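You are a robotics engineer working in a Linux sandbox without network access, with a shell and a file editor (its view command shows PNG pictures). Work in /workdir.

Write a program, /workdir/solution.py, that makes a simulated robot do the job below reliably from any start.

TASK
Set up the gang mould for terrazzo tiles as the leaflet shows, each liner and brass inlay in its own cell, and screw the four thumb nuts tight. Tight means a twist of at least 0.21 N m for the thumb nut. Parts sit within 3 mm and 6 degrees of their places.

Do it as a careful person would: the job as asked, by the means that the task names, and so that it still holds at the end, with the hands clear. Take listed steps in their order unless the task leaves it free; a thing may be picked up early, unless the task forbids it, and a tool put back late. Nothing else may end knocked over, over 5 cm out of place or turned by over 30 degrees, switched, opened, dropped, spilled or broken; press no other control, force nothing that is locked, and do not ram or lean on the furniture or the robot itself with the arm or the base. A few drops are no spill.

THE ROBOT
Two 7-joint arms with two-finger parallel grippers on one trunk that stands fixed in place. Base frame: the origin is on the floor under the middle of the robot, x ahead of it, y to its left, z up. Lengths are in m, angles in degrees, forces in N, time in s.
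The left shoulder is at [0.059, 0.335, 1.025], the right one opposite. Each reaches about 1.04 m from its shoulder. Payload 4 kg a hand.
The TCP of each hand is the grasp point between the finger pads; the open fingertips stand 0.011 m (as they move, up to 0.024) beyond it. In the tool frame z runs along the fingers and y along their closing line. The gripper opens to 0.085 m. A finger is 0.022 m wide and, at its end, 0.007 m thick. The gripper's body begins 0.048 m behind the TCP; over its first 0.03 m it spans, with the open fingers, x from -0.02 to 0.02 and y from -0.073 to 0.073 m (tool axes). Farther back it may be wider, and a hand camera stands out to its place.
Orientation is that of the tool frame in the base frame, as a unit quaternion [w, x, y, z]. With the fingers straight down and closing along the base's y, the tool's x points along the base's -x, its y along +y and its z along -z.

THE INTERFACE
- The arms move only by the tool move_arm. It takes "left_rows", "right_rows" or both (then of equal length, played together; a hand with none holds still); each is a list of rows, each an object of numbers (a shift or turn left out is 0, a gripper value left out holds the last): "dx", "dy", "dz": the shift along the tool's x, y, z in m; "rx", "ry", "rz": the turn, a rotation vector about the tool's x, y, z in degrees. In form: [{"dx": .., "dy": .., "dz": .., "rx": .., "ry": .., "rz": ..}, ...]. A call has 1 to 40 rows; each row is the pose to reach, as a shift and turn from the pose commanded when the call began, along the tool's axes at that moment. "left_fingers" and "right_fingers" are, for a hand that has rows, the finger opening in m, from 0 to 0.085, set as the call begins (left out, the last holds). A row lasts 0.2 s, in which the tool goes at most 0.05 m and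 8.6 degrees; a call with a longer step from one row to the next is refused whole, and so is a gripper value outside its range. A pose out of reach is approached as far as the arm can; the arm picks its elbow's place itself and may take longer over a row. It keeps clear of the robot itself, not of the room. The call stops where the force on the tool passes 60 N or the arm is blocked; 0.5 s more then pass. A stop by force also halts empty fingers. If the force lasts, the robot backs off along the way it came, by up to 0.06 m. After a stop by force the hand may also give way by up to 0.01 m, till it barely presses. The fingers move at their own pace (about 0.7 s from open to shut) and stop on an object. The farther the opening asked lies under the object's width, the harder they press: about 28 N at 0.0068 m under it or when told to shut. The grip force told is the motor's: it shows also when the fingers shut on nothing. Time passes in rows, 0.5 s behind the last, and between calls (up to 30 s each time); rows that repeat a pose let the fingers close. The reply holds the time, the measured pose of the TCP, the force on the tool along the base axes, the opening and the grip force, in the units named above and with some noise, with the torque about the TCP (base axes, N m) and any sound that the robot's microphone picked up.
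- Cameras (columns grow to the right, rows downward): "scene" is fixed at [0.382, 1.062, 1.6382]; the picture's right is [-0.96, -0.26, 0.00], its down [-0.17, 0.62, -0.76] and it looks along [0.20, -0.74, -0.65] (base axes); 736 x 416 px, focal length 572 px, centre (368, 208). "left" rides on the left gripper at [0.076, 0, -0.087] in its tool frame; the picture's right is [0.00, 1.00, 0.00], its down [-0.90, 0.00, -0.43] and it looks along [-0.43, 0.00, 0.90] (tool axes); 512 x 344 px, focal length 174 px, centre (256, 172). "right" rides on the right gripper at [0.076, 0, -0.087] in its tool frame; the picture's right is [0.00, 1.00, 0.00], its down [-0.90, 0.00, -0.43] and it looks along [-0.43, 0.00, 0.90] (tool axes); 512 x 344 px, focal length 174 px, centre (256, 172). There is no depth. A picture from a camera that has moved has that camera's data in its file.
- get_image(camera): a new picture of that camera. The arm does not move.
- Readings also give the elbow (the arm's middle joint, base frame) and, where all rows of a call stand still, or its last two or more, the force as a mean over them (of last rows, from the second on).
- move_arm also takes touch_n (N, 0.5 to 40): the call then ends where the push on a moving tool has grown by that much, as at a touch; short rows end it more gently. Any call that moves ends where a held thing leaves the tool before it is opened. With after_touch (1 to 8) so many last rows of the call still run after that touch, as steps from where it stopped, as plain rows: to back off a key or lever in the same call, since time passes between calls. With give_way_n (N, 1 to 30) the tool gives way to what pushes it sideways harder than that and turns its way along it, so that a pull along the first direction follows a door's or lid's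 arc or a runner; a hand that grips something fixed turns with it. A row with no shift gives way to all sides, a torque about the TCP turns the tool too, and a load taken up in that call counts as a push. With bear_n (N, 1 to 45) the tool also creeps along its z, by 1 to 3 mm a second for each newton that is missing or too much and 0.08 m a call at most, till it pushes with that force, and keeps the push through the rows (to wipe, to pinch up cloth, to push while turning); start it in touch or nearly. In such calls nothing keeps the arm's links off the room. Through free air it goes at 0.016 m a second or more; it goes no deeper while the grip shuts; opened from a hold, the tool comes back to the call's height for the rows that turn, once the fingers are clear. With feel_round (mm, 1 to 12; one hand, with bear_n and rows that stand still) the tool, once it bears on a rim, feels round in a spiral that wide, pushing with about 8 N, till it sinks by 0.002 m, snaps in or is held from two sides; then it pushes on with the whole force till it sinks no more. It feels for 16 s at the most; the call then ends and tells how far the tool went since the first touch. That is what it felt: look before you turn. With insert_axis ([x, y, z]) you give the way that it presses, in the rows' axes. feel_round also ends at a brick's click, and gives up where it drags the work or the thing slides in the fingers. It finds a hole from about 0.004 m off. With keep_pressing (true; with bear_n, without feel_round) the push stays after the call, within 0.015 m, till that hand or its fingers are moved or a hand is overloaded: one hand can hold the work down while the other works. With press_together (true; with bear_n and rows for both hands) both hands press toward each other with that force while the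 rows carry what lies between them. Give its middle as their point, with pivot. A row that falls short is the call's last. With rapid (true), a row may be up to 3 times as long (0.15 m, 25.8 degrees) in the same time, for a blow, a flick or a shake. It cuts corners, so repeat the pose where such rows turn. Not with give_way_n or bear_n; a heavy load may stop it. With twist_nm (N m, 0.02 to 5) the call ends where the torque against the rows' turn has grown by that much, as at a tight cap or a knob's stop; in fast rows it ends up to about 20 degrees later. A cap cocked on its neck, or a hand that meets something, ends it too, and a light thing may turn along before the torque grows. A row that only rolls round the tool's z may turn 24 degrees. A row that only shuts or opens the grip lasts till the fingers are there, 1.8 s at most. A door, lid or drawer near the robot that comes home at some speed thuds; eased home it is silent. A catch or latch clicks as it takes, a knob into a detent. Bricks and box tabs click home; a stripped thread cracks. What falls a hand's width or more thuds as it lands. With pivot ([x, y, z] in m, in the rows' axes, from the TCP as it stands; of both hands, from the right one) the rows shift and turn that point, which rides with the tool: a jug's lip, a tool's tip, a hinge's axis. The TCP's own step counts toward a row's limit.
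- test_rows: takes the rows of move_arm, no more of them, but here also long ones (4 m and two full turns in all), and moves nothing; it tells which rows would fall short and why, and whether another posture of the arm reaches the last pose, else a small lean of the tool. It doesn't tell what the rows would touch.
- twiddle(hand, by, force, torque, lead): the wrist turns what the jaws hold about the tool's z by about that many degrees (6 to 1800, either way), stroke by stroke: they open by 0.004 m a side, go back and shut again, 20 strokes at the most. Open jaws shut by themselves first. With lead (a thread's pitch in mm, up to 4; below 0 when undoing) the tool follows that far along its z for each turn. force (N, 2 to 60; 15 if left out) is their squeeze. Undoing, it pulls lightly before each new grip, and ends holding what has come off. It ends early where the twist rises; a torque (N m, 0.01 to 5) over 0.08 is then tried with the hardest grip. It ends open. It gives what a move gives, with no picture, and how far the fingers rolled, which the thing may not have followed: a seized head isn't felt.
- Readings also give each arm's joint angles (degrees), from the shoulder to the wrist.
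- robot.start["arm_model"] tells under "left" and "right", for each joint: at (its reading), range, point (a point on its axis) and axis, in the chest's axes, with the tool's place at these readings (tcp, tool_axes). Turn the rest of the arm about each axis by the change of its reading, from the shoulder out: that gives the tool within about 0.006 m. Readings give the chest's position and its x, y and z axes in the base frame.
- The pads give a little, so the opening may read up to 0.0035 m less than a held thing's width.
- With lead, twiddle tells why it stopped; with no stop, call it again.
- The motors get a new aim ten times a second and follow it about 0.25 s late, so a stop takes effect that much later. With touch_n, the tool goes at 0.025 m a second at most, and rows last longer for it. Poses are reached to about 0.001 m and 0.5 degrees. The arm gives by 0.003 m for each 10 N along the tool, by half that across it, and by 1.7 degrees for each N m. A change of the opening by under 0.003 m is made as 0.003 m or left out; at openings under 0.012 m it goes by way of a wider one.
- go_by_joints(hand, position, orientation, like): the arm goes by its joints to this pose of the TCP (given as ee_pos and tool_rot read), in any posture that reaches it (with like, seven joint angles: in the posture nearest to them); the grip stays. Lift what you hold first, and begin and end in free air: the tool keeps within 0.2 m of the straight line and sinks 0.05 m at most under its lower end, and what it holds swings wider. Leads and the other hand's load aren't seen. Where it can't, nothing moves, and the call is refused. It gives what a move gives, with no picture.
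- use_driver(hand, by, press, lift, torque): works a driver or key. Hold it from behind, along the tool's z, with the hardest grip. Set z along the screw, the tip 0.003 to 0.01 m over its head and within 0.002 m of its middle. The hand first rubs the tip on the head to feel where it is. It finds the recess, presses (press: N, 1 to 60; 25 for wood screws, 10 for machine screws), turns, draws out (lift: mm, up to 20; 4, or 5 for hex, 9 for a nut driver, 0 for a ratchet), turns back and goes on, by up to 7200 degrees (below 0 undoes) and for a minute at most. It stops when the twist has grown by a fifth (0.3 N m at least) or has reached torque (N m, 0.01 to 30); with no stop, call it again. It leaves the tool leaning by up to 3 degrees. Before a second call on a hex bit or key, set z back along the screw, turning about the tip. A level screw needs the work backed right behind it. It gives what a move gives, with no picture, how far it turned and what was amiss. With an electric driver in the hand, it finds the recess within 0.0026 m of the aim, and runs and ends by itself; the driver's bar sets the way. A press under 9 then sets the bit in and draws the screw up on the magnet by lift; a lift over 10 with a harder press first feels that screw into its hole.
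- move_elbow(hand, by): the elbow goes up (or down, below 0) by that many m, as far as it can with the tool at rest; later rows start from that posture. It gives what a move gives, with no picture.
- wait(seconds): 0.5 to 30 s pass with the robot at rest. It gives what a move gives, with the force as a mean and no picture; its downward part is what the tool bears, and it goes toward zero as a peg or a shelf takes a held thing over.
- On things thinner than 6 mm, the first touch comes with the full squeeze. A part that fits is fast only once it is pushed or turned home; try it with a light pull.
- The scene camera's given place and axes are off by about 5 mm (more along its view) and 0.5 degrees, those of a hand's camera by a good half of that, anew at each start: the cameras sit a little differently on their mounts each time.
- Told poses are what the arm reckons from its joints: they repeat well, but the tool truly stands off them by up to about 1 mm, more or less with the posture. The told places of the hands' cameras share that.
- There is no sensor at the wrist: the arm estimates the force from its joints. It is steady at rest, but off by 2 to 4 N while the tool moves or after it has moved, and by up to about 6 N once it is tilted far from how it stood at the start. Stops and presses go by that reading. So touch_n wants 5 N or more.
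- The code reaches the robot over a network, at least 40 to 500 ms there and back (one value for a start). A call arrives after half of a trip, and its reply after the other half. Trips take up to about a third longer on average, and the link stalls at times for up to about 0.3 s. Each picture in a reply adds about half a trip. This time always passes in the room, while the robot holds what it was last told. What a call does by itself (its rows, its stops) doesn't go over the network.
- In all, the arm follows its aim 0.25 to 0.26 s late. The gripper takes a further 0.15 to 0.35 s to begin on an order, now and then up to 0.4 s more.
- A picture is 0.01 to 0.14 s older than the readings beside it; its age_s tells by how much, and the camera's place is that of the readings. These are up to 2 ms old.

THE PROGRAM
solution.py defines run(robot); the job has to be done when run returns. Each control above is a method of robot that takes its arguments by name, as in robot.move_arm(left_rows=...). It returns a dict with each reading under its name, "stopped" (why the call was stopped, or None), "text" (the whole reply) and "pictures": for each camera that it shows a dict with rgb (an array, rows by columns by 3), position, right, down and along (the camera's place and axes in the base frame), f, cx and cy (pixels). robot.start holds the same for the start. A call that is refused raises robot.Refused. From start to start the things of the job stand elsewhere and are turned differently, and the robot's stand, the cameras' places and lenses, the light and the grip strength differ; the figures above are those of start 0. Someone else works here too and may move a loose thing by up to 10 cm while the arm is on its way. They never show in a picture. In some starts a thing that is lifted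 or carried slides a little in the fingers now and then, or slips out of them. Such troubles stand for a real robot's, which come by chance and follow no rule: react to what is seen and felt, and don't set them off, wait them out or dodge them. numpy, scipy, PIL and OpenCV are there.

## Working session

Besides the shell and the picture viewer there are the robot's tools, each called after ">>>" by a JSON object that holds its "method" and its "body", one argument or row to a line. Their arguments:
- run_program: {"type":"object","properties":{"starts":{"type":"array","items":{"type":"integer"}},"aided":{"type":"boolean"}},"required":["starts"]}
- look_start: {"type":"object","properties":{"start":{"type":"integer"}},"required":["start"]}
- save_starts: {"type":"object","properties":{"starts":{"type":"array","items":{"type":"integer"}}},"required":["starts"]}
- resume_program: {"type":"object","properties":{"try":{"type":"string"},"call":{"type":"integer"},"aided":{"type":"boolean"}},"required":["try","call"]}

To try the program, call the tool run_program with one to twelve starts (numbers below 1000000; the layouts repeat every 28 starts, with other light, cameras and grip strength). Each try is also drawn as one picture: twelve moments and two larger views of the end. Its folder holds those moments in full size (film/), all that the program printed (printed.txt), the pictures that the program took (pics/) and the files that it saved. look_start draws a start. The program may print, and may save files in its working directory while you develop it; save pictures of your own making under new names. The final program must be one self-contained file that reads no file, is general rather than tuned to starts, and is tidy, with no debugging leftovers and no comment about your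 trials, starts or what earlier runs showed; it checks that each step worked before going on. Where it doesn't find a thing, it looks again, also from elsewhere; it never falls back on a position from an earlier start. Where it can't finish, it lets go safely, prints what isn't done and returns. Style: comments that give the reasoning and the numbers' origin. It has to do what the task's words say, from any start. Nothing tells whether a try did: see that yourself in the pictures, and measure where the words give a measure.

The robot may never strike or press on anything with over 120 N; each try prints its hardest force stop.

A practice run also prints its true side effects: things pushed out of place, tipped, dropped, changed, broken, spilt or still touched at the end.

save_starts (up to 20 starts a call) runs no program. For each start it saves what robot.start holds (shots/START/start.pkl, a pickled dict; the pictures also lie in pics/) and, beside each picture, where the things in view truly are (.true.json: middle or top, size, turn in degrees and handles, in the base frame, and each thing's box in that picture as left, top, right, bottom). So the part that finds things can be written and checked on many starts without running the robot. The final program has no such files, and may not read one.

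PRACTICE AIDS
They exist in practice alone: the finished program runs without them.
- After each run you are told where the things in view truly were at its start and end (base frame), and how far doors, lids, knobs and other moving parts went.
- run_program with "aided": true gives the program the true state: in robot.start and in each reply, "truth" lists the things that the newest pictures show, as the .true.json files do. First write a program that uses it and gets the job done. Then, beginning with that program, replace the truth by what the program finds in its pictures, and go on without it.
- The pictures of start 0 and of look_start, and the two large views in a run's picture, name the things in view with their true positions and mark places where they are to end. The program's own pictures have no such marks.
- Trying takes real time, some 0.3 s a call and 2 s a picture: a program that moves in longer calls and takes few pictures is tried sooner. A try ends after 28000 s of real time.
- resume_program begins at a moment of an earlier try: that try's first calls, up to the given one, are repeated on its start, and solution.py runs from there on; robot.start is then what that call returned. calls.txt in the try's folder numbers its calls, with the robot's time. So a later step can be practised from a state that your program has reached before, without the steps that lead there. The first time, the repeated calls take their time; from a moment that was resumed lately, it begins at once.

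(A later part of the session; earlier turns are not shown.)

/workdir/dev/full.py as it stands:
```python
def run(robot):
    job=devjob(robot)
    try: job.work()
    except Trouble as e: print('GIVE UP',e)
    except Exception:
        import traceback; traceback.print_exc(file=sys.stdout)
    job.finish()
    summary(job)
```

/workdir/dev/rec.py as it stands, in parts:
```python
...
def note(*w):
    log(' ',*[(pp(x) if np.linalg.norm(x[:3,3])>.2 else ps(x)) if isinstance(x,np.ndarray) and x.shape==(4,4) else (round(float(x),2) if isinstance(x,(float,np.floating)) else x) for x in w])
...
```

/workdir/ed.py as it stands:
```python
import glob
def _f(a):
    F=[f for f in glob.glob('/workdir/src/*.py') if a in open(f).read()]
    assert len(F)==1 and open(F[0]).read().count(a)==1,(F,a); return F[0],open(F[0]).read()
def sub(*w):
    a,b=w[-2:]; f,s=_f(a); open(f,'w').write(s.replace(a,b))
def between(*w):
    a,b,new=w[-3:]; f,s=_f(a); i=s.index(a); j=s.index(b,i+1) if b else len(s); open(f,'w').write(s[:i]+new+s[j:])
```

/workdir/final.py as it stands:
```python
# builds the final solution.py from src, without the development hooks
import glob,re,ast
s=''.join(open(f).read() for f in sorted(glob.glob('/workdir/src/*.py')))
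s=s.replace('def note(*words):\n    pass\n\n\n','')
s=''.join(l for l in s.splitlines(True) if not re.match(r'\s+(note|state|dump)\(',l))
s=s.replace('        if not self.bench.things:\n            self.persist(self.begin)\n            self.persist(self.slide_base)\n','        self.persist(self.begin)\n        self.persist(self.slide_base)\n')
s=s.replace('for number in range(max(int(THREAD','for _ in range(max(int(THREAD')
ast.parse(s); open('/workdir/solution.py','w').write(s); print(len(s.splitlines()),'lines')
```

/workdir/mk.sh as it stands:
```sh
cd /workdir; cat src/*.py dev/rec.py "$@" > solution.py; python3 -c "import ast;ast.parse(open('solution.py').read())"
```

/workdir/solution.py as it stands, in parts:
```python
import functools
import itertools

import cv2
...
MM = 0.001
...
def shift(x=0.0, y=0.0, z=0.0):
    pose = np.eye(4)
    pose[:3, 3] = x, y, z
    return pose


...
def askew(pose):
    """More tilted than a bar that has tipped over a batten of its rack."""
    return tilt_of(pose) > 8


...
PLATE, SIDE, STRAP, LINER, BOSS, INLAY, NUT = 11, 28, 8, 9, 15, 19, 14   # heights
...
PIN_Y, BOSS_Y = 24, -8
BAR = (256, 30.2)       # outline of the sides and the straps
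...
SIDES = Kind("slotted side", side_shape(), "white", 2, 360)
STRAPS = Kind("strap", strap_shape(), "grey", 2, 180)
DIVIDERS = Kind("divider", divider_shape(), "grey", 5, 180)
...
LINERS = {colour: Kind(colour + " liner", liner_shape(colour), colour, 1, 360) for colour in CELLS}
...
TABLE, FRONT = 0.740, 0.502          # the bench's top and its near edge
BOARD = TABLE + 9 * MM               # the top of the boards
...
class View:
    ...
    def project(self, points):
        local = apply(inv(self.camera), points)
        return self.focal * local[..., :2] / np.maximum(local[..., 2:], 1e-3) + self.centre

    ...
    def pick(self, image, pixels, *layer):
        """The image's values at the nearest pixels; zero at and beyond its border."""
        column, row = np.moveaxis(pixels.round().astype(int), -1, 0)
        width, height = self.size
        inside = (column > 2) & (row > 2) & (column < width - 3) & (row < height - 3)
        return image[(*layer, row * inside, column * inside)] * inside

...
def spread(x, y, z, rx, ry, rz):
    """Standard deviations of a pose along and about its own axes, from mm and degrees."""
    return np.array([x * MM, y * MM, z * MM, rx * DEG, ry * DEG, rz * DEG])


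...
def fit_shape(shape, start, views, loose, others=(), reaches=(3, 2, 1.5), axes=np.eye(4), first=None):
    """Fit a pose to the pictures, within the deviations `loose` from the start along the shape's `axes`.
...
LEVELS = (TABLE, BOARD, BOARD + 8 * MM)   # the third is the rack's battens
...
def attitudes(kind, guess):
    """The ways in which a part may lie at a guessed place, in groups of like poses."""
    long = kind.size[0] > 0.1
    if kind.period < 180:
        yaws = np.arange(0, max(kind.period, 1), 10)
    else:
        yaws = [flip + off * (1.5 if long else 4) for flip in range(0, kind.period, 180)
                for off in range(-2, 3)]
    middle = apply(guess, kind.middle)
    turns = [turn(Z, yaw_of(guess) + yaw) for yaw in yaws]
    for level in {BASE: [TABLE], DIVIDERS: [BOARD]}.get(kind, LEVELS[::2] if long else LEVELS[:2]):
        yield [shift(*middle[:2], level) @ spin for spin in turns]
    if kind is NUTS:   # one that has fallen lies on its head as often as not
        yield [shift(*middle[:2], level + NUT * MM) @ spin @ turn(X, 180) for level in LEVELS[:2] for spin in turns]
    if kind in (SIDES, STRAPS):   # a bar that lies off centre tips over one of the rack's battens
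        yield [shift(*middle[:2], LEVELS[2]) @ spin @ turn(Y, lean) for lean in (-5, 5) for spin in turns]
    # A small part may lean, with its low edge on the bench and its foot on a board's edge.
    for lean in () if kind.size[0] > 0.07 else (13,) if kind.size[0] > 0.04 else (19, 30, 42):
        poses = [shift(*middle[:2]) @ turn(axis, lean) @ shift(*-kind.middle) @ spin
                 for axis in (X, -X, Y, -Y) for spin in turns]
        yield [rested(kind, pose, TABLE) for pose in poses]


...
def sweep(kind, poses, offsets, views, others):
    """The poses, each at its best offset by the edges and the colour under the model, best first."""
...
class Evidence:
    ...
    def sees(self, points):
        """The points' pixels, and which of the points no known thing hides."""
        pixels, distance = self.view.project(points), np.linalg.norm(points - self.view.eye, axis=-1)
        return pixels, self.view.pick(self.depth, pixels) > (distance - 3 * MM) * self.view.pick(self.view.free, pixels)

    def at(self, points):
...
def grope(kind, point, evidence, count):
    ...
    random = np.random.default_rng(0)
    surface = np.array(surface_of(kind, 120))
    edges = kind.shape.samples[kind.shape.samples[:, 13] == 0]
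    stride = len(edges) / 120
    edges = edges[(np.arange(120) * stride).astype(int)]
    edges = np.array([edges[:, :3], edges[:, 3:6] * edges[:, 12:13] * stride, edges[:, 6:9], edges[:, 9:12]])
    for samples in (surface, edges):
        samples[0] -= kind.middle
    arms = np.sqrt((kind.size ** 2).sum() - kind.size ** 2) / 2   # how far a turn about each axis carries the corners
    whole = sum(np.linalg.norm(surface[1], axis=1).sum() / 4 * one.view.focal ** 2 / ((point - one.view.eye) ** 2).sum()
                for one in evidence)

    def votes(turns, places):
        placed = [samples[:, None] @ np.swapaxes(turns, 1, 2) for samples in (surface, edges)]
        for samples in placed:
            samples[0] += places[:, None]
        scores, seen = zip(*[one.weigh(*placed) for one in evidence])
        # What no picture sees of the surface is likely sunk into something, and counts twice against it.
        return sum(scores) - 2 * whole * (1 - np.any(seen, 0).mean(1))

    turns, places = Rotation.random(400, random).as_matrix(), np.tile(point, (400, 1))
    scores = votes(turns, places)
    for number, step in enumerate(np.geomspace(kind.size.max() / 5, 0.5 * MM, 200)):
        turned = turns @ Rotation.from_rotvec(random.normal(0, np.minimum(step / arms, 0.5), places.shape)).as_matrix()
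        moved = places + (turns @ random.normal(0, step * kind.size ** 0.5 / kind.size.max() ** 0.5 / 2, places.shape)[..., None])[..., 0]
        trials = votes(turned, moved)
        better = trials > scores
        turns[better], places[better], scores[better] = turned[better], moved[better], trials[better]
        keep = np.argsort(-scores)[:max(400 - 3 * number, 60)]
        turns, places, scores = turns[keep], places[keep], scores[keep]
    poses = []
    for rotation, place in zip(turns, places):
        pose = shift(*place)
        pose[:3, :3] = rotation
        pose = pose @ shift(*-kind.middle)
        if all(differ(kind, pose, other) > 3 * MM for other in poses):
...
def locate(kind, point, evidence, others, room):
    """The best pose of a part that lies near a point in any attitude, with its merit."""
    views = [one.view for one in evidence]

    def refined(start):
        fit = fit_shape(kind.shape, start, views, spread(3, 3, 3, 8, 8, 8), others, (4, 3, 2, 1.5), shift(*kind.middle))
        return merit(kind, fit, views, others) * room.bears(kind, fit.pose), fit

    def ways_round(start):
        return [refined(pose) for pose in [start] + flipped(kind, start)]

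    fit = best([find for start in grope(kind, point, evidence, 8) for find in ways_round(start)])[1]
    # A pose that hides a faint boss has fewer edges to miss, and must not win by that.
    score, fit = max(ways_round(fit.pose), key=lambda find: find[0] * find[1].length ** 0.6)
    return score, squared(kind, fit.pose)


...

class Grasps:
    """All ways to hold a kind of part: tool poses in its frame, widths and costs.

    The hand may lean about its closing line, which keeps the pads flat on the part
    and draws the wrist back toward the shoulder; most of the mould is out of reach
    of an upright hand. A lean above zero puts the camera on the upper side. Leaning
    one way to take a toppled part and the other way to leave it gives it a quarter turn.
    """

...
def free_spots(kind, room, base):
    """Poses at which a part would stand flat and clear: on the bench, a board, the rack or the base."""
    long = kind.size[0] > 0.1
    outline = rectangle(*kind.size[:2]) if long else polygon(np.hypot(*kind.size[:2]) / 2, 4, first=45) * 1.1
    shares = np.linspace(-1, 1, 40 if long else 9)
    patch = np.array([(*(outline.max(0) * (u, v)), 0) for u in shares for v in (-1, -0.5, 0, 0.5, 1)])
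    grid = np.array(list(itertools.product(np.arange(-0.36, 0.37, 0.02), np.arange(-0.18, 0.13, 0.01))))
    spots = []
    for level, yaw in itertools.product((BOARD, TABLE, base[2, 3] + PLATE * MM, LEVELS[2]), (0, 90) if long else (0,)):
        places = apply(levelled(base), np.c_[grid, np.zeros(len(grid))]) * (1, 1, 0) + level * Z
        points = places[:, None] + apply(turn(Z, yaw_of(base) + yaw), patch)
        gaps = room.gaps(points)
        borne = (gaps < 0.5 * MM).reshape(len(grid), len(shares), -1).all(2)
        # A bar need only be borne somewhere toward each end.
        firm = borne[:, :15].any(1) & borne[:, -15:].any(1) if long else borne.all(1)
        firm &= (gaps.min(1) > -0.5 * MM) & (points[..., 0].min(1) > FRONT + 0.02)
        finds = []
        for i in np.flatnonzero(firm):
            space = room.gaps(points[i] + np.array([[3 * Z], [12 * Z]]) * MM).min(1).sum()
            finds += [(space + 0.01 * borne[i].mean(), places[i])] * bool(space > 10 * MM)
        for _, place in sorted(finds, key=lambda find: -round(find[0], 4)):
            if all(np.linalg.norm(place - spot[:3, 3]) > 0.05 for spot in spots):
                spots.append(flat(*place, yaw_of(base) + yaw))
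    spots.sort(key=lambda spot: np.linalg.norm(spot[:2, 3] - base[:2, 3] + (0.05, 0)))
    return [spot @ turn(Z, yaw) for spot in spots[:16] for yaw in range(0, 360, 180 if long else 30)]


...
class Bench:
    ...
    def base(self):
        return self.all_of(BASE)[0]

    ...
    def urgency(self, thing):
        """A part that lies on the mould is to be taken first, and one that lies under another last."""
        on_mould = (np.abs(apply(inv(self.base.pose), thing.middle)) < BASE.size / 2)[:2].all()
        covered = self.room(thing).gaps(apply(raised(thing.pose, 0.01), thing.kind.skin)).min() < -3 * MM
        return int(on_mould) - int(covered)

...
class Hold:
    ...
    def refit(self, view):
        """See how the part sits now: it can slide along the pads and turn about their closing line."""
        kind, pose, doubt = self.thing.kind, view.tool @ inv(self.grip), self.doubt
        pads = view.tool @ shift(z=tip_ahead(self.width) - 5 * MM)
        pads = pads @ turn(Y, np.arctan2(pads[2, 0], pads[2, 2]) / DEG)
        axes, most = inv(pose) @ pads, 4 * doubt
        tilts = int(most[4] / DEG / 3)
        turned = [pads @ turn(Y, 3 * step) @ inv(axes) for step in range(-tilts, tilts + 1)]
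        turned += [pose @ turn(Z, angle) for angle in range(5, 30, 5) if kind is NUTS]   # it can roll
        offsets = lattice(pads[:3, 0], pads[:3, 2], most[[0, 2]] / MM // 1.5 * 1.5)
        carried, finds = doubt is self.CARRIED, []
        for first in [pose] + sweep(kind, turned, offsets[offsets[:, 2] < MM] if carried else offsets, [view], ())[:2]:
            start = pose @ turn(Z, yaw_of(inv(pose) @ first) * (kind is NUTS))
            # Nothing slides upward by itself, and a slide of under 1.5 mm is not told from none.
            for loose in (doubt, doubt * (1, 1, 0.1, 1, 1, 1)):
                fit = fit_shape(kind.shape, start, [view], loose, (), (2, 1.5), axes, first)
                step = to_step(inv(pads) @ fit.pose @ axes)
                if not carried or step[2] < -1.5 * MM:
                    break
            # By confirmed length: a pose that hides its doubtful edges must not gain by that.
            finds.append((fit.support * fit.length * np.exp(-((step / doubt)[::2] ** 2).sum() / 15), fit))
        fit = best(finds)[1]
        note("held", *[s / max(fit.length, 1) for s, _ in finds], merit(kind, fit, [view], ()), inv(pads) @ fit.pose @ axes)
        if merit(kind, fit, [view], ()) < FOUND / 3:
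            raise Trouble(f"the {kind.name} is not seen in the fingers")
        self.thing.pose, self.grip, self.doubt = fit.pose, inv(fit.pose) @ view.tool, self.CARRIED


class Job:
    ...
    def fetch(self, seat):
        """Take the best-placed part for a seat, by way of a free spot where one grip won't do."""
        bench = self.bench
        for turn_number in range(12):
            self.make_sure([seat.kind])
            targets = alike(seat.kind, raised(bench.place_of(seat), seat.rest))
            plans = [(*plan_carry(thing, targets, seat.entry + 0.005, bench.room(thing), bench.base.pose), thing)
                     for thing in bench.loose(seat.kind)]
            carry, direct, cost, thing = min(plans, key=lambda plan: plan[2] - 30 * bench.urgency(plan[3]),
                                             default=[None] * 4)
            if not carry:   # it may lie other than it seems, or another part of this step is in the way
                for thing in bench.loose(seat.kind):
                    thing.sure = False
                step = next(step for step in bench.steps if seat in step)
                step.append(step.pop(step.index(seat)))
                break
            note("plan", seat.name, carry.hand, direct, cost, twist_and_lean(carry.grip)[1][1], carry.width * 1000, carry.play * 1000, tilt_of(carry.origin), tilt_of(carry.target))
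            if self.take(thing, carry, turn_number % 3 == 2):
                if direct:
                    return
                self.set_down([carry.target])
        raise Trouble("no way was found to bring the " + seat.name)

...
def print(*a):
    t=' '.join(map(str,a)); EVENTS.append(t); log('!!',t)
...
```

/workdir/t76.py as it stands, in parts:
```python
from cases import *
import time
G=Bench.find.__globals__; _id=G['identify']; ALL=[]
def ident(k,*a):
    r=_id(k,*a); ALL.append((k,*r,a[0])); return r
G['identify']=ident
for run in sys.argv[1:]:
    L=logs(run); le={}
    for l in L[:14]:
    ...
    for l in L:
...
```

```bash
cd /workdir; grep -v 'look\|found\|mould\|traces' runs/040_start130/trace.txt | cut -c1-150 | head -30; echo ...; tail -5 runs/040_start130/trace.txt | cut -c1-200; tail -12 runs/040_start130/replies.txt | cut -c1-330
```

```text
resuming /workdir/runs/038_start130/ck_5.pkl 0.0
  examined slotted side 0.54 0.14 0.04 [624.6 100.3 765.9] yaw 118.7 tilt 90.0
  plan slotted side, plain side left False 11.81 -0.0 28.0 6.0 90.0 33.0
  confirm slotted side 0.68 [ 1.2   0.   -0.21 -0.    0.04  0.  ]
gripped 28.0 l [637.  106.  791.5] e [-0.2  0.2 -0.1] [-0.15  0.07  0.14] F [-1.9 -0.2 -1.1] Tq [-0.23, -0.28, 0.03] w 28.1 42.8 t 1653.6  
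  held 0.66 0.66 0.6 0.67 [-1.68  0.05  1.71 -0.24  0.93 -0.16]
  held 0.07 0.43 0.57 [ 0.1  -0.05 -1.85 -0.03 -1.96  0.13]
set down -0.2 l [592.1  45.7 783.9] e [0.2 0.4 2.8] [-0.07 -0.53  0.06] F [-3.5  1.6  2.4] Tq [-0.1, -0.43, -0.34] w 28.1 42.5 t 1667.8  
  examined slotted side 0.55 0.54 [602.3 46.3 749.5] yaw 94.4 tilt 0.0
  plan slotted side, plain side left True 0.49 -0.0 30.2 6.0 0.0 0.0
  confirm slotted side 0.79 0.67 [-0.22 -0.01  0.    0.   -0.    0.  ]
gripped 30.2 l [602.3  46.3 784.9] e [-0.   0.1  0.2] [ 0.06 -0.22  0.04] F [-2.1 -0.3 -1. ] Tq [-0.08, -0.26, 0.14] w 30.0 42.7 t 1720.9  
  held 0.61 0.61 0.63 [-0.27 -0.02 -0.22 -0.02 -0.2   0.04]
  held 0.83 0.83 0.64 [ 0.05 -0.02  0.09 -0.    0.11  0.02]
down 5.5 l [684.6  70.6 792.1] e [ 0.9 -0.   0. ] [-1.05 -0.57  0.11] F [-2.1 -0.3 -1.1] Tq [0.09, -0.36, 0.03] w 30.0 43.0 t 1742.1  21 (left hand): 
felt 5.4 [ 0.4 -0. ] l [684.1  70.6 792. ] e [0. 0. 0.] [0. 0. 0.] F [-3.2  0.3  4.4] Tq [0.0, -0.23, -0.61] w 30.0 43.2 t 1759.4  
felt 5.3 [ 0.6 -0.2] l [684.3  70.4 791.9] e [0. 0. 0.] [0. 0. 0.] F [0.3 4.1 5.2] Tq [0.04, -0.54, 0.02] w 30.4 43.1 t 1765.7  3 (left hand): it sank
felt 5.2 [ 0.5 -0.2] l [684.2  70.4 791.8] e [0. 0. 0.] [0. 0. 0.] F [-2.7 -1.   5.2] Tq [-0.15, -0.07, -0.38] w 30.0 42.8 t 1783.0  
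  held 0.81 0.81 0.81 0.63 [-0.37  0.01  0.   -0.1  -0.48 -0.38]
down 33.2 l [684.2  70.6 819.8] e [ 0.4  0.6 -0. ] [-0.43  0.33  0.11] F [-1.3  0.6 -3.4] Tq [-0.22, -0.12, 0.08] w 30.0 43.0 t 1799.5  4 (left hand):
felt 5.0 [0.1 0.6] l [683.9  70.6 791.6] e [0. 0. 0.] [0. 0. 0.] F [-2.3 -0.4  4.2] Tq [0.08, -0.33, -0.21] w 30.0 43.2 t 1811.2  3 (left hand): it sa
felt 5.1 [0.7 0.5] l [684.5  70.5 791.7] e [0. 0. 0.] [0. 0. 0.] F [-2.3  0.6  4.8] Tq [-0.22, -0.1, -0.07] w 30.0 43.3 t 1818.5  3 (left hand): it sa
felt 4.9 [0.5 0.7] l [684.3  70.7 791.5] e [0. 0. 0.] [0. 0. 0.] F [-1.3 -1.4  5. ] Tq [-0.07, -0.14, -0.45] w 30.0 42.8 t 1835.8  
!! 1844 s: the slotted side, plain side does not go in
  held 0.8 0.8 0.8 0.61 [ 0.13  0.01 -0.14 -0.05 -0.08  0.38]
set down -0.5 l [600.7 124.5 784.3] e [ 0.6 -0.3  2.5] [ 0.07 -0.01  0.17] F [-3.4 -1.   2.3] Tq [0.14, -0.46, 0.23] w 30.0 42.7 t 1860.7  
  gone yellow liner 0.07
  examined hexagon inlay 0.32 0.3 [535.7 -169.6 744.3] yaw -31.4 tilt 17.2
  examined yellow liner 0.4 0.4 0.08 [735.3 -32.1 750.6] yaw -109.2 tilt 0.0
  plan slotted side, plain side left True 0.49 -0.0 30.2 6.0 0.0 0.0
...
  plan yellow liner right True 2.63 10.0 26.7 2.5 0.0 0.0
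  [look r 1312 ]
  confirm yellow liner 0.32 0.33 [ -0.03  -3.68 -11.     0.     0.     3.1 ]
!! 3352 s: no way was found to bring the yellow liner
!! GIVE UP no way was found to bring the yellow liner
left_joint angles: [-23.7, 27.8, 0.0, 87.9, -0.2, 64.2, 53.9]
left_elbow: [0.2378, 0.4141, 1.3968]
right_ee_pos: [0.7439, -0.0071, 0.8053]
right_tool_rot: [-0.08, 0.76, 0.638, 0.098]
right_force: [1.7, -3.3, -0.2]
right_ft_torque: [0.22, 0.05, -0.08]
right_gripper_width: 0.0852
right_gripper_force: 1.0
right_joint angles: [20.1, 73.0, -0.1, 24.9, -12.8, 75.0, 62.3]
right_elbow: [0.44, -0.197, 1.148]
chest position: [0.0001, 0.0001, 1.0248]
chest axes: [[1.0, 0.0001, 0.0], [-0.0001, 1.0, 0.0001], [0.0, -0.0001, 1.0]]
```

View /workdir/runs/040_start130/film.png

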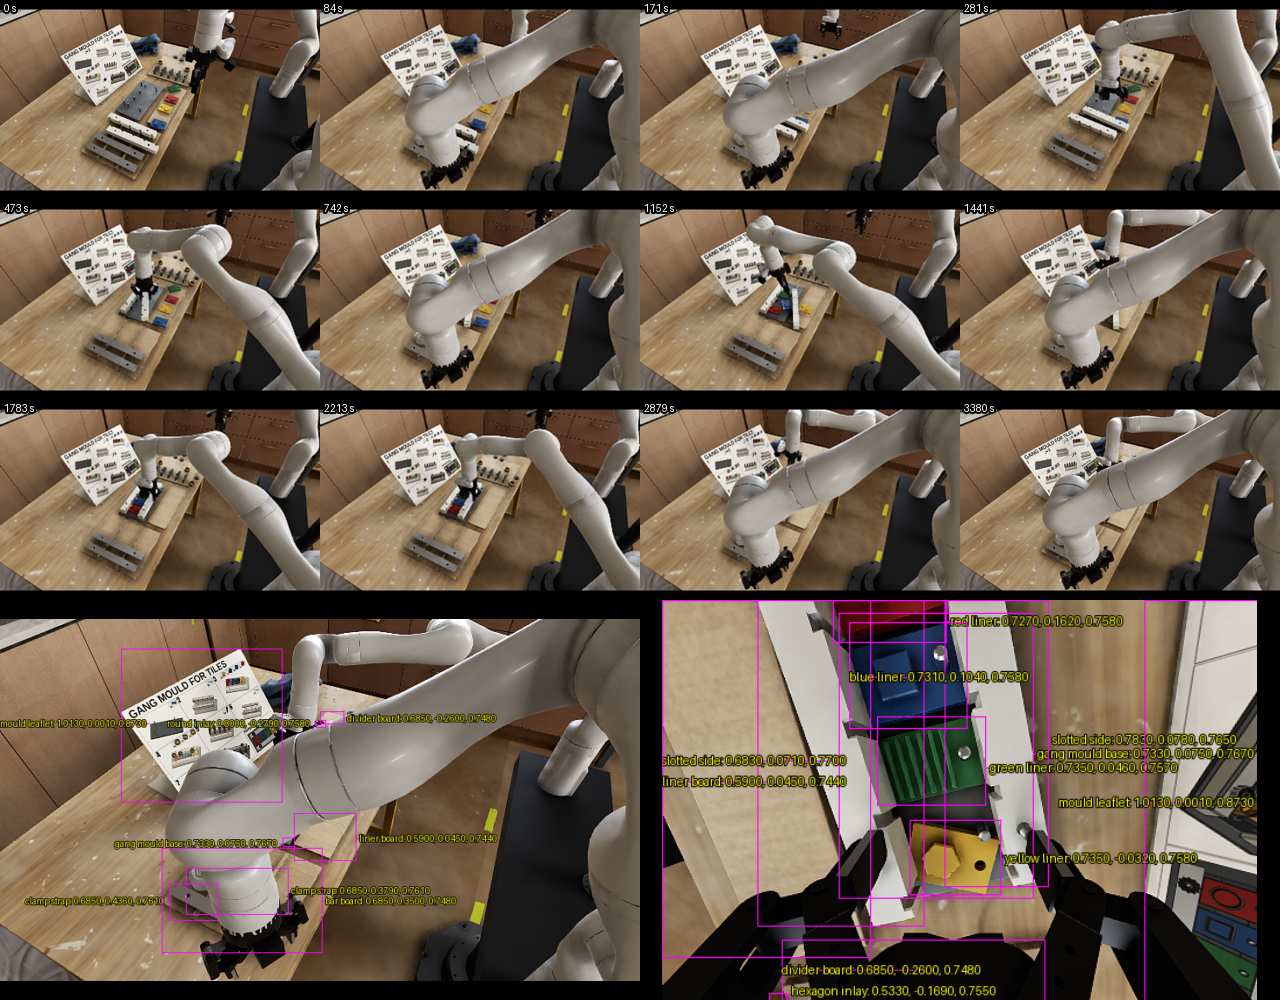

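```bash
cd /workdir; grep -A2 '^#' runs/040_start130/replies.txt | grep -v '^--' | tail -27 | cut -c1-250; grep right_ee_pos runs/040_start130/replies.txt | tail -6; grep -v 'look\|found\|mould\|traces' runs/040_start130/trace.txt | tail -32 | head -24 | cut -c1-130
```

```text
left_ee_pos: [0.5007, 0.5203, 0.95]
# 1306 get_image {'camera': 'right'} 
 taken
# 1307 move_arm {'right_fingers': 0.085, 'right_rows': (17, [-0.0, 0.0, 0.1, 0.0, -0.1, 120.0])} 
 time_s: 3337.1
left_ee_pos: [0.5007, 0.5203, 0.9501]
# 1308 get_image {'camera': 'right'} 
 taken
# 1309 move_arm {'right_fingers': 0.085, 'right_rows': (16, [0.0, 0.0, 0.1, 0.0, -0.1, 120.0])} 
 time_s: 3341.2
left_ee_pos: [0.5007, 0.5203, 0.9501]
# 1310 get_image {'camera': 'right'} 
 taken
# 1311 move_arm {'right_fingers': 0.085, 'right_rows': (11, [-28.7, -26.6, -1.5, 6.5, 8.5, -74.0])} 
 time_s: 3351.9
left_ee_pos: [0.5007, 0.5203, 0.95]
# 1312 get_image {'camera': 'right'} 
 taken
# 1313 move_arm {'right_rows': (15, [-2.6, 540.3, -112.5, 4.5, -9.3, -52.2])} 
 time_s: 3374.7
left_ee_pos: [0.5007, 0.5201, 0.9501]
# 1314 go_by_joints {'hand': 'left', 'position': [0.5001, 0.5208, 0.9504], 'orientation': [np.float64(-0.002001168022411093), np.float64(0.9655635708133524), np.float64(-0.2601518429134421), np.float64(0.002001168022411093)], 'like': [-23.41484740814
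 time_s: 3376.2
left_ee_pos: [0.5001, 0.521, 0.951]
# 1315 go_by_joints {'hand': 'right', 'position': [0.743, -0.0066, 0.8041], 'orientation': [np.float64(-0.08202420070934055), np.float64(0.7582237089960993), np.float64(0.6391885884544953), np.float64(0.09902921792956973)], 'like': [20.16877398318342
 time_s: 3379.8
left_ee_pos: [0.5001, 0.5208, 0.9507]
right_ee_pos: [0.6959, -0.0541, 0.8385]
right_ee_pos: [0.6958, -0.0542, 0.8385]
right_ee_pos: [0.7258, -0.0283, 0.8402]
right_ee_pos: [0.5003, -0.5201, 0.9499]
right_ee_pos: [0.5002, -0.5202, 0.9499]
right_ee_pos: [0.7439, -0.0071, 0.8053]
  seated slotted side, plain side 0.61 0.8 723 [ 0.68  0.55  4.88  1.24 -1.67  0.1 ]
  plan yellow liner right True 2.1 10.0 26.7 2.5 0.0 0.0
  confirm yellow liner 0.3 0.39 [ -0.44  -4.55 -11.     0.     0.    -1.68]
  examined yellow liner 0.24 0.24 0.09 [734.7 -32.3 750.7] yaw -112.3 tilt 0.0
  examined yellow liner 0.24 0.24 0.09 [735.0 -32.5 750.3] yaw -112.4 tilt 0.0
  examined yellow liner 0.23 0.23 0.11 [734.6 -32.7 749.0] yaw -112.5 tilt 0.0
  examined yellow liner 0.24 0.23 0.11 [734.7 -32.6 750.2] yaw -112.3 tilt 0.0
  plan yellow liner right True 2.53 10.0 26.7 2.5 0.0 0.0
  confirm yellow liner 0.32 0.35 [ -0.25  -4.15 -11.     0.     0.     4.11]
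  examined yellow liner 0.25 0.24 0.07 [734.8 -32.5 750.6] yaw -112.2 tilt 0.0
  examined yellow liner 0.24 0.24 0.08 [734.6 -32.3 750.6] yaw -112.4 tilt 0.0
  examined yellow liner 0.23 0.23 0.1 [734.4 -32.7 749.0] yaw -112.3 tilt 0.0
  examined yellow liner 0.24 0.23 0.1 [734.7 -32.5 750.0] yaw -112.2 tilt 0.0
  plan yellow liner right True 2.73 10.0 26.7 2.5 0.0 0.0
  confirm yellow liner 0.31 0.35 [  1.53  -2.54 -11.     0.    -0.    -0.07]
  examined yellow liner 0.24 0.24 0.08 [734.7 -32.4 750.6] yaw -112.3 tilt 0.0
  examined yellow liner 0.24 0.23 0.1 [734.8 -32.2 750.2] yaw -112.4 tilt 0.0
  examined yellow liner 0.23 0.23 0.09 [734.5 -32.6 749.0] yaw -112.3 tilt 0.0
  examined yellow liner 0.23 0.23 0.1 [734.7 -32.6 750.0] yaw -112.4 tilt 0.0
  plan yellow liner left True 2.72 15.0 26.7 2.5 0.0 0.0
  confirm yellow liner 0.38 0.44 [ -1.13  -4.4  -11.     0.     0.     4.55]
  examined yellow liner 0.24 0.24 0.08 [734.8 -32.2 750.2] yaw -112.2 tilt 0.0
  examined yellow liner 0.23 0.24 0.09 [734.9 -32.2 749.0] yaw -112.3 tilt 0.0
  examined yellow liner 0.24 0.23 0.1 [734.9 -32.6 750.8] yaw -112.3 tilt 0.0
```

```bash
cd /workdir; python3 final.py; awk 'length>118{print FILENAME": "FNR": "$0}' solution.py; cat > lint.py <<'E'
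import ast,re,collections
s=open('solution.py').read(); t=ast.parse(s)
names=collections.Counter(re.findall(r'\b\w+\b',s))
for n in ast.walk(t):
    if isinstance(n,(ast.FunctionDef,ast.ClassDef)) and names[n.name]<2: print('unused def',n.name)
    if isinstance(n,ast.Name) and isinstance(n.ctx,ast.Store) and names[n.id]<2: print('unused name',n.id)
    if isinstance(n,ast.Attribute) and isinstance(n.ctx,ast.Store) and names[n.attr]<2: print('unused attr',n.attr)
    if isinstance(n,ast.FunctionDef):
        L={x.id for x in ast.walk(n) if isinstance(x,ast.Name) and isinstance(x.ctx,ast.Load)}
        S={x.id for x in ast.walk(n) if isinstance(x,ast.Name) and isinstance(x.ctx,ast.Store)}|{a.arg for a in n.args.args}
        u=S-L-{'_','self'}
        if u: print('unused local',n.name,u)
A={n.attr for n in ast.walk(t) if isinstance(n,ast.Attribute) and isinstance(n.ctx,ast.Load)}
print('attrs never read',{n.attr for n in ast.walk(t) if isinstance(n,ast.Attribute) and isinstance(n.ctx,ast.Store)}-A)
E
python3 lint.py; grep -n 'note(\|state(\|dump(' solution.py
```

```text
2565 lines
solution.py: 917:     fit = fit_shape(kind.shape, start, views, doubt * (1, 1, 1, 1, 1, 1 if kind.period or askew(start) else 0.01), others, axes=axes)
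solution.py: 1030:         return pixels, self.view.pick(self.depth, pixels) > (distance - 3 * MM) * self.view.pick(self.view.free, pixels)
solution.py: 1094:     whole = sum(np.linalg.norm(surface[1], axis=1).sum() / 4 * one.view.focal ** 2 / ((point - one.view.eye) ** 2).sum()
solution.py: 1108:         turned = turns @ Rotation.from_rotvec(random.normal(0, np.minimum(step / arms, 0.5), places.shape)).as_matrix()
solution.py: 1109:         moved = places + (turns @ random.normal(0, step * kind.size ** 0.5 / kind.size.max() ** 0.5 / 2, places.shape)[..., None])[..., 0]
solution.py: 1152:         fit = fit_shape(kind.shape, start, views, spread(3, 3, 3, 8, 8, 8), others, (4, 3, 2, 1.5), shift(*kind.middle))
solution.py: 1420:         return [(x, 0, kind.size[2] / MM, side, np.inf, BAR[1] / 2) for x in (0, -15, 15, -28, 28) for side in (0, 180)]
solution.py: 1609:     for level, yaw in itertools.product((BOARD, TABLE, base[2, 3] + PLATE * MM, LEVELS[2]), (0, 90) if long else (0,)):
solution.py: 2090:         for first in [pose] + sweep(kind, turned, offsets[offsets[:, 2] < MM] if carried else offsets, [view], ())[:2]:
unused local fetch {'cost'}
attrs never read set()
1280:    def note(self, reply):
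1323:            stopped = self.note(self.robot.move_arm(**options))
1354:            self.note(self.robot.go_by_joints(
2248:        stopped = self.arms["left"].note(self.robot.move_arm(**options))
```

```bash
cd /workdir; python3 - <<'E'
from ed import *
sub('''import functools
import itertools
''','''"""Sets up the gang mould for terrazzo tiles as its leaflet shows.

The hand cameras scan the bench, and edge models of the parts are fitted to the pictures. Both
hands slide the base a little nearer. Then the sides, liners, inlays, dividers, straps and nuts
go in, in the leaflet's order: each part is looked at before it is gripped, again in the
fingers, lowered by touch and checked in its place. The nuts are turned till the twist rises.
After any trouble the bench is scanned anew; a fallen part is sought, stood up and taken again.
"""

import functools
import itertools
''')
sub('''    fit = fit_shape(kind.shape, start, views, doubt * (1, 1, 1, 1, 1, 1 if kind.period or askew(start) else 0.01), others, axes=axes)
''','''    spin = 1 if kind.period or askew(start) else 0.01   # that of an upright round part means nothing
    fit = fit_shape(kind.shape, start, views, doubt * (1, 1, 1, 1, 1, spin), others, axes=axes)
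''')
sub('''        pixels, distance = self.view.project(points), np.linalg.norm(points - self.view.eye, axis=-1)
        return pixels, self.view.pick(self.depth, pixels) > (distance - 3 * MM) * self.view.pick(self.view.free, pixels)
''','''        view = self.view
        pixels, distance = view.project(points), np.linalg.norm(points - view.eye, axis=-1)
        return pixels, view.pick(self.depth, pixels) > (distance - 3 * MM) * view.pick(view.free, pixels)
''')
between("    arms = np.sqrt((kind.size ** 2).sum()","    def votes(turns, places):",'''    arms = np.sqrt((kind.size ** 2).sum() - kind.size ** 2) / 2   # how far a turn about each axis carries a corner
    strides = np.sqrt(kind.size / kind.size.max()) / 2            # steps are longest along the part
    outline = np.linalg.norm(surface[1], axis=1).sum() / 4        # on average a quarter of the surface
    whole = sum(outline * one.view.focal ** 2 / ((point - one.view.eye) ** 2).sum() for one in evidence)

''')
between("        turned = turns @ Rotation.from_rotvec(random.normal","        trials = votes(turned, moved)",'''        twists = random.normal(0, np.minimum(step / arms, 0.5), places.shape)
        turned = turns @ Rotation.from_rotvec(twists).as_matrix()
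        moved = places + np.einsum("nij,nj->ni", turns, random.normal(0, step * strides, places.shape))
''')
sub("        trials = votes(turned, moved)\n        better = trials > scores\n","        gains = votes(turned, moved)\n        better = gains > scores\n")
sub("moved[better], trials[better]","moved[better], gains[better]")
sub('''    views = [one.view for one in evidence]

    def refined(start):
        fit = fit_shape(kind.shape, start, views, spread(3, 3, 3, 8, 8, 8), others, (4, 3, 2, 1.5), shift(*kind.middle))
''','''    views, doubt = [one.view for one in evidence], spread(3, 3, 3, 8, 8, 8)

    def refined(start):
        fit = fit_shape(kind.shape, start, views, doubt, others, (4, 3, 2, 1.5), shift(*kind.middle))
''')
between("    if kind in (SIDES, STRAPS):\n        return [(x, 0, kind.size[2] / MM","class Grasps:",'''    height = kind.size[2] / MM
    if kind in (SIDES, STRAPS):
        return [(x, 0, height, side, np.inf, BAR[1] / 2) for x in (0, -15, 15, -28, 28) for side in (0, 180)]
    if kind is DIVIDERS:
        return [(x, 0, 27 if x else height, side, 11, 3.9) for x in (0, -28, 28) for side in (0, 180)]
    return [(0, BOSS_Y * (kind in LINERS.values()), height, side, 12, 12) for side in range(0, 360, 90)]


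''')
sub('''    spots = []
    for level, yaw in itertools.product((BOARD, TABLE, base[2, 3] + PLATE * MM, LEVELS[2]), (0, 90) if long else (0,)):''','''    spots, levels = [], (BOARD, TABLE, base[2, 3] + PLATE * MM, LEVELS[2])
    for level, yaw in itertools.product(levels, (0, 90) if long else (0,)):''')
sub('''        carried, finds = doubt is self.CARRIED, []
        for first in [pose] + sweep(kind, turned, offsets[offsets[:, 2] < MM] if carried else offsets, [view], ())[:2]:''','''        carried, finds = doubt is self.CARRIED, []
        offsets = offsets[offsets[:, 2] < MM] if carried else offsets
        for first in [pose] + sweep(kind, turned, offsets, [view], ())[:2]:''')
sub('''            carry, direct, cost, thing = min(plans, key=lambda plan: plan[2] - 30 * bench.urgency(plan[3]),
                                             default=[None] * 4)''','''            carry, direct, _, thing = min(plans, key=lambda plan: plan[2] - 30 * bench.urgency(plan[3]),
                                          default=[None] * 4)''')
sub('carry.hand, direct, cost, twist_and_lean','carry.hand, direct, carry.cost, twist_and_lean')
sub("    def note(self, reply):","    def record(self, reply):")
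sub("stopped = self.note(self.robot.move_arm","stopped = self.record(self.robot.move_arm")
sub("self.note(self.robot.go_by_joints(","self.record(self.robot.go_by_joints(")
sub('self.arms["left"].note(self.robot','self.arms["left"].record(self.robot')
E
grep -n '\.note(' dev/rec.py dev/full.py dev/drop.py; python3 final.py; awk 'length>118{print FILENAME": "FNR": "$0}' solution.py; python3 lint.py; python3 t76.py 037_start112 037_start119 037_start120 038_start133 | cut -c1-200 | grep -v '^    '; python3 t92.py 038_start130:13 038_start136:13 | grep -- '->'
```

```text
2580 lines
attrs never read set()
037_start112 [] 25 [('red liner', 13), ('square inlay', 20), ('thumb nut', 37)]
037_start119 [] 26 [('red liner', 13), ('yellow liner', 12), ('round inlay', 23), ('thumb nut', 41)]
037_start120 [] 27 [('red liner', 15), ('hexagon inlay', 20)]
038_start133 [] 25 [('square inlay', 15)]
  -> 0.46 [739.39 -24.47 766.41] yaw -100.00 tilt 39.65
  -> 0.5 [710.42 99.30 775.76] yaw -155.28 tilt 86.56
```

```bash
cd /workdir; cp -r src src_041; bash mk.sh dev/full.py
```

```text
(no output)
```

>>> {"method": "run_program", "body": {
  "starts": [123,125,126,131,134,137],
  "aided": false
}}

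```text
start 123: the program ran to its end; ended at 2014 s after 874 calls; force stops 0; side effects: none; picture: runs/041_start123/film.png
truly, at the start (base frame, m): gang mould base middle [0.745, 0.045, 0.767], turned -90.0 degrees; slotted side middle [0.702, 0.252, 0.771], turned 2.0 degrees; clamp strap middle [0.743, 0.443, 0.761], turned -4.0 degrees; slotted side middle [0.735, 0.328, 0.771], turned -4.0 degrees; clamp strap middle [0.739, 0.386, 0.761], turned -4.0 degrees; divider middle [0.585, -0.195, 0.77], turned -90.0 degrees; divider middle [0.635, -0.195, 0.77], turned -90.0 degrees; divider middle [0.685, -0.195, 0.77], turned -90.0 degrees; divider middle [0.735, -0.195, 0.77], turned -90.0 degrees; divider middle [0.785, -0.195, 0.77], turned -90.0 degrees; round inlay middle [0.778, -0.275, 0.758], turned -30.0 degrees; red liner middle [0.592, -0.005, 0.756], turned -89.0 degrees; square inlay middle [0.597, -0.297, 0.758], turned -63.0 degrees; blue liner middle [0.591, 0.151, 0.756], turned -89.0 degrees; green liner middle [0.578, -0.08, 0.755], turned 72.0 degrees; hexagon inlay middle [0.877, -0.276, 0.749], turned -28.0 degrees
truly, at the end (base frame, m): gang mould base middle [0.733, 0.07, 0.767], turned -86.0 degrees; slotted side middle [0.783, 0.072, 0.765], turned 94.0 degrees; clamp strap middle [0.784, 0.074, 0.783], turned -86.0 degrees; slotted side middle [0.684, 0.067, 0.765], turned -86.0 degrees; clamp strap middle [0.684, 0.067, 0.783], turned -86.0 degrees; divider middle [0.726, 0.185, 0.772], turned -177.0 degrees; divider middle [0.729, 0.127, 0.772], turned -177.0 degrees; divider middle [0.738, 0.012, 0.772], turned 3.0 degrees; divider middle [0.734, 0.069, 0.772], turned -177.0 degrees; divider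 middle [0.741, -0.046, 0.772], turned 3.0 degrees; round inlay middle [0.72, 0.156, 0.769], turned 49.0 degrees; red liner middle [0.728, 0.156, 0.758], turned -86.0 degrees; square inlay middle [0.724, 0.097, 0.769], turned 4.0 degrees; blue liner middle [0.732, 0.098, 0.758], turned -86.0 degrees; green liner middle [0.736, 0.04, 0.757], turned -86.0 degrees; hexagon inlay middle [0.732, -0.018, 0.769], turned -26.0 degrees
seats 20 tight 4 calls 874 cpu 103
754 s: stopped in row 3 (left hand): the held thing left the tool; the commanded pose is now the measured one

start 125: the program ran to its end; ended at 2407 s after 1011 calls; force stops 0; side effects: none; picture: runs/041_start125/film.png
truly, at the start (base frame, m): gang mould base middle [0.748, -0.025, 0.767], turned -90.0 degrees; slotted side middle [0.727, 0.214, 0.771], turned -180.0 degrees; clamp strap middle [0.669, 0.401, 0.761], turned 1.0 degrees; slotted side middle [0.672, 0.286, 0.771], turned 1.0 degrees; clamp strap middle [0.67, 0.344, 0.761], turned 1.0 degrees; divider middle [0.585, -0.245, 0.77], turned -90.0 degrees; divider middle [0.635, -0.245, 0.77], turned -90.0 degrees; divider middle [0.685, -0.245, 0.77], turned -90.0 degrees; divider middle [0.735, -0.245, 0.77], turned -90.0 degrees; divider middle [0.785, -0.245, 0.77], turned -90.0 degrees; round inlay middle [0.816, -0.323, 0.758], turned 73.0 degrees; red liner middle [0.594, -0.034, 0.756], turned -89.0 degrees; square inlay middle [0.741, -0.32, 0.758], turned 20.0 degrees; blue liner middle [0.628, 0.13, 0.756], turned 6.0 degrees; green liner middle [0.589, -0.133, 0.755], turned -89.0 degrees; hexagon inlay middle [0.538, -0.368, 0.756], turned -33.0 degrees
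truly, at the end (base frame, m): gang mould base middle [0.735, -0.034, 0.767], turned -93.0 degrees; slotted side middle [0.784, -0.036, 0.765], turned 87.0 degrees; clamp strap middle [0.785, -0.036, 0.783], turned 87.0 degrees; slotted side middle [0.684, -0.031, 0.765], turned -93.0 degrees; clamp strap middle [0.684, -0.032, 0.783], turned -93.0 degrees; divider middle [0.739, 0.082, 0.772], turned -3.0 degrees; divider middle [0.735, -0.034, 0.772], turned -2.0 degrees; divider middle [0.736, 0.024, 0.772], turned -3.0 degrees; divider middle [0.73, -0.092, 0.772], turned -3.0 degrees; divider middle [0.729, -0.15, 0.772], turned -3.0 degrees; round inlay middle [0.731, 0.053, 0.769], turned 101.0 degrees; red liner middle [0.739, 0.053, 0.758], turned -93.0 degrees; square inlay middle [0.728, -0.005, 0.769], turned 87.0 degrees; blue liner middle [0.736, -0.005, 0.758], turned -93.0 degrees; green liner middle [0.733, -0.063, 0.757], turned -93.0 degrees; hexagon inlay middle [0.723, -0.121, 0.769], turned 27.0 degrees
seats 20 tight 4 calls 1011 cpu 153
1008 s: stopped in row 4 (right hand): the held thing left the tool; the commanded pose is now the measured one
REFUSED go_by_joints it found no way there; nothing moved
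1988 s: the thumb nut can't be set in as it is held

start 126: the program ran to its end; ended at 2346 s after 997 calls; force stops 0; side effects: none; picture: runs/041_start126/film.png
truly, at the start (base frame, m): gang mould base middle [0.746, 0.024, 0.767], turned -91.0 degrees; slotted side middle [0.718, 0.251, 0.771], turned 178.0 degrees; clamp strap middle [0.686, 0.443, 0.761], turned -2.0 degrees; slotted side middle [0.681, 0.328, 0.771], turned -2.0 degrees; clamp strap middle [0.683, 0.386, 0.761], turned -2.0 degrees; divider middle [0.585, -0.195, 0.77], turned -90.0 degrees; divider middle [0.635, -0.195, 0.77], turned -90.0 degrees; divider middle [0.685, -0.195, 0.77], turned -90.0 degrees; divider middle [0.735, -0.195, 0.77], turned -90.0 degrees; divider middle [0.785, -0.195, 0.77], turned -90.0 degrees; round inlay middle [0.619, -0.307, 0.758], turned -89.0 degrees; red liner middle [0.59, 0.006, 0.756], turned -90.0 degrees; square inlay middle [0.534, -0.166, 0.756], turned 127.0 degrees; blue liner middle [0.616, 0.169, 0.756], turned -160.0 degrees; green liner middle [0.567, -0.084, 0.755], turned 162.0 degrees; hexagon inlay middle [0.685, -0.284, 0.758], turned -90.0 degrees
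truly, at the end (base frame, m): gang mould base middle [0.746, 0.051, 0.767], turned -83.0 degrees; slotted side middle [0.795, 0.057, 0.765], turned 97.0 degrees; clamp strap middle [0.696, 0.046, 0.783], turned -84.0 degrees; slotted side middle [0.696, 0.046, 0.765], turned -83.0 degrees; clamp strap middle [0.795, 0.057, 0.783], turned 97.0 degrees; divider middle [0.733, 0.167, 0.772], turned -174.0 degrees; divider middle [0.739, 0.109, 0.772], turned -174.0 degrees; divider middle [0.753, -0.006, 0.772], turned 6.0 degrees; divider middle [0.746, 0.052, 0.772], turned -174.0 degrees; divider middle [0.759, -0.064, 0.772], turned -174.0 degrees; round inlay middle [0.729, 0.138, 0.769], turned -158.0 degrees; red liner middle [0.736, 0.138, 0.758], turned -84.0 degrees; square inlay middle [0.735, 0.081, 0.769], turned 96.0 degrees; blue liner middle [0.743, 0.081, 0.758], turned -84.0 degrees; green liner middle [0.75, 0.023, 0.757], turned -83.0 degrees; hexagon inlay middle [0.749, -0.035, 0.769], turned -23.0 degrees
seats 20 tight 4 calls 997 cpu 125

start 131: the program ran to its end; ended at 2632 s after 1015 calls; force stops 0; side effects: none; picture: runs/041_start131/film.png
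truly, at the start (base frame, m): gang mould base middle [0.743, -0.074, 0.767], turned -92.0 degrees; slotted side middle [0.7, 0.163, 0.771], turned 0.0 degrees; clamp strap middle [0.699, 0.335, 0.761], turned 0.0 degrees; slotted side middle [0.651, 0.224, 0.771], turned -178.0 degrees; clamp strap middle [0.699, 0.278, 0.761], turned 0.0 degrees; divider middle [0.585, -0.295, 0.77], turned -90.0 degrees; divider middle [0.635, -0.295, 0.77], turned -90.0 degrees; divider middle [0.685, -0.295, 0.77], turned -90.0 degrees; divider middle [0.735, -0.295, 0.77], turned -90.0 degrees; divider middle [0.785, -0.295, 0.77], turned -90.0 degrees; round inlay middle [0.874, -0.379, 0.749], turned 169.0 degrees; red liner middle [0.59, -0.094, 0.756], turned -90.0 degrees; square inlay middle [0.699, -0.382, 0.758], turned -24.0 degrees; blue liner middle [0.533, 0.061, 0.755], turned 157.0 degrees; green liner middle [0.59, -0.172, 0.755], turned -90.0 degrees; hexagon inlay middle [0.537, -0.378, 0.756], turned -85.0 degrees
truly, at the end (base frame, m): gang mould base middle [0.736, -0.081, 0.767], turned -94.0 degrees; slotted side middle [0.786, -0.084, 0.765], turned 86.0 degrees; clamp strap middle [0.685, -0.077, 0.783], turned -94.0 degrees; slotted side middle [0.685, -0.077, 0.765], turned -94.0 degrees; clamp strap middle [0.785, -0.085, 0.783], turned 86.0 degrees; divider middle [0.741, -0.022, 0.772], turned -4.0 degrees; divider middle [0.728, -0.196, 0.772], turned -4.0 degrees; divider middle [0.736, -0.08, 0.772], turned -4.0 degrees; divider middle [0.744, 0.035, 0.772], turned -4.0 degrees; divider middle [0.732, -0.138, 0.772], turned -4.0 degrees; round inlay middle [0.734, 0.007, 0.769], turned 165.0 degrees; red liner middle [0.742, 0.006,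 0.758], turned -94.0 degrees; square inlay middle [0.73, -0.051, 0.769], turned -4.0 degrees; blue liner middle [0.738, -0.051, 0.758], turned -94.0 degrees; green liner middle [0.734, -0.109, 0.757], turned -94.0 degrees; hexagon inlay middle [0.722, -0.167, 0.769], turned -34.0 degrees
seats 20 tight 4 calls 1015 cpu 200
722 s: stopped in row 1 (right hand): the held thing left the tool; the commanded pose is now the measured one
1146 s: stopped in row 3 (left hand): the held thing left the tool; the commanded pose is now the measured one

start 134: the program ran to its end; ended at 2093 s after 885 calls; force stops 0; side effects: none; picture: runs/041_start134/film.png
truly, at the start (base frame, m): gang mould base middle [0.746, 0.049, 0.767], turned -92.0 degrees; slotted side middle [0.66, 0.253, 0.771], turned 6.0 degrees; clamp strap middle [0.702, 0.431, 0.761], turned 1.0 degrees; slotted side middle [0.704, 0.316, 0.771], turned 1.0 degrees; clamp strap middle [0.703, 0.374, 0.761], turned 1.0 degrees; divider middle [0.585, -0.195, 0.77], turned -90.0 degrees; divider middle [0.635, -0.195, 0.77], turned -90.0 degrees; divider middle [0.685, -0.195, 0.77], turned -90.0 degrees; divider middle [0.735, -0.195, 0.77], turned -90.0 degrees; divider middle [0.785, -0.195, 0.77], turned -90.0 degrees; round inlay middle [0.67, -0.287, 0.758], turned 75.0 degrees; red liner middle [0.59, 0.006, 0.756], turned -90.0 degrees; square inlay middle [0.53, -0.309, 0.754], turned -168.0 degrees; blue liner middle [0.536, 0.165, 0.756], turned 15.0 degrees; green liner middle [0.607, -0.07, 0.755], turned -122.0 degrees; hexagon inlay middle [0.82, -0.296, 0.758], turned 101.0 degrees
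truly, at the end (base frame, m): gang mould base middle [0.73, 0.067, 0.767], turned -88.0 degrees; slotted side middle [0.78, 0.068, 0.765], turned 92.0 degrees; clamp strap middle [0.68, 0.066, 0.783], turned -88.0 degrees; slotted side middle [0.68, 0.065, 0.765], turned -88.0 degrees; clamp strap middle [0.78, 0.068, 0.783], turned -88.0 degrees; divider middle [0.726, 0.183, 0.772], turned -178.0 degrees; divider middle [0.729, 0.125, 0.772], turned -178.0 degrees; divider middle [0.733, 0.009, 0.772], turned 2.0 degrees; divider middle [0.731, 0.067, 0.772], turned -178.0 degrees; divider middle [0.734, -0.05, 0.772], turned 2.0 degrees; round inlay middle [0.72, 0.154, 0.769], turned 18.0 degrees; red liner middle [0.727, 0.154, 0.758], turned -88.0 degrees; square inlay middle [0.722, 0.096, 0.769], turned -88.0 degrees; blue liner middle [0.73, 0.096, 0.758], turned -88.0 degrees; green liner middle [0.732, 0.038, 0.757], turned -88.0 degrees; hexagon inlay middle [0.726, -0.021, 0.769], turned 93.0 degrees
seats 20 tight 4 calls 885 cpu 115

start 137: the program ran to its end; ended at 2134 s after 1021 calls; force stops 0; side effects: none; picture: runs/041_start137/film.png
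truly, at the start (base frame, m): gang mould base middle [0.752, 0.031, 0.767], turned -89.0 degrees; slotted side middle [0.707, 0.265, 0.771], turned 3.0 degrees; clamp strap middle [0.698, 0.437, 0.761], turned 3.0 degrees; slotted side middle [0.704, 0.322, 0.771], turned 3.0 degrees; clamp strap middle [0.701, 0.38, 0.761], turned 3.0 degrees; divider middle [0.585, -0.195, 0.77], turned -90.0 degrees; divider middle [0.635, -0.195, 0.77], turned -90.0 degrees; divider middle [0.685, -0.195, 0.77], turned -90.0 degrees; divider middle [0.735, -0.195, 0.77], turned -90.0 degrees; divider middle [0.785, -0.195, 0.77], turned -90.0 degrees; round inlay middle [0.792, -0.277, 0.758], turned 98.0 degrees; red liner middle [0.566, -0.005, 0.756], turned -92.0 degrees; square inlay middle [0.547, -0.284, 0.758], turned -65.0 degrees; blue liner middle [0.606, 0.15, 0.756], turned -172.0 degrees; green liner middle [0.563, -0.083, 0.755], turned -92.0 degrees; hexagon inlay middle [0.53, -0.167, 0.754], turned -147.0 degrees
truly, at the end (base frame, m): gang mould base middle [0.73, 0.058, 0.767], turned -82.0 degrees; slotted side middle [0.681, 0.051, 0.765], turned -82.0 degrees; clamp strap middle [0.78, 0.065, 0.783], turned -82.0 degrees; slotted side middle [0.78, 0.065, 0.765], turned 98.0 degrees; clamp strap middle [0.682, 0.051, 0.783], turned -82.0 degrees; divider middle [0.715, 0.173, 0.772], turned -172.0 degrees; divider middle [0.723, 0.116, 0.772], turned -172.0 degrees; divider middle [0.74, 0.001, 0.772], turned 8.0 degrees; divider middle [0.732, 0.059, 0.772], turned -172.0 degrees; divider middle [0.747, -0.056, 0.772], turned 8.0 degrees; round inlay middle [0.711, 0.143, 0.769], turned 179.0 degrees; red liner middle [0.718, 0.144, 0.758],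 turned -82.0 degrees; square inlay middle [0.718, 0.085, 0.769], turned 9.0 degrees; blue liner middle [0.726, 0.087, 0.758], turned -81.0 degrees; green liner middle [0.735, 0.029, 0.757], turned -81.0 degrees; hexagon inlay middle [0.735, -0.029, 0.769], turned -141.0 degrees
seats 20 tight 4 calls 1021 cpu 173
1525 s: stopped in row 6 (right hand): the held thing left the tool; the commanded pose is now the measured one
1606 s: the thumb nut can't be set in as it is held
```

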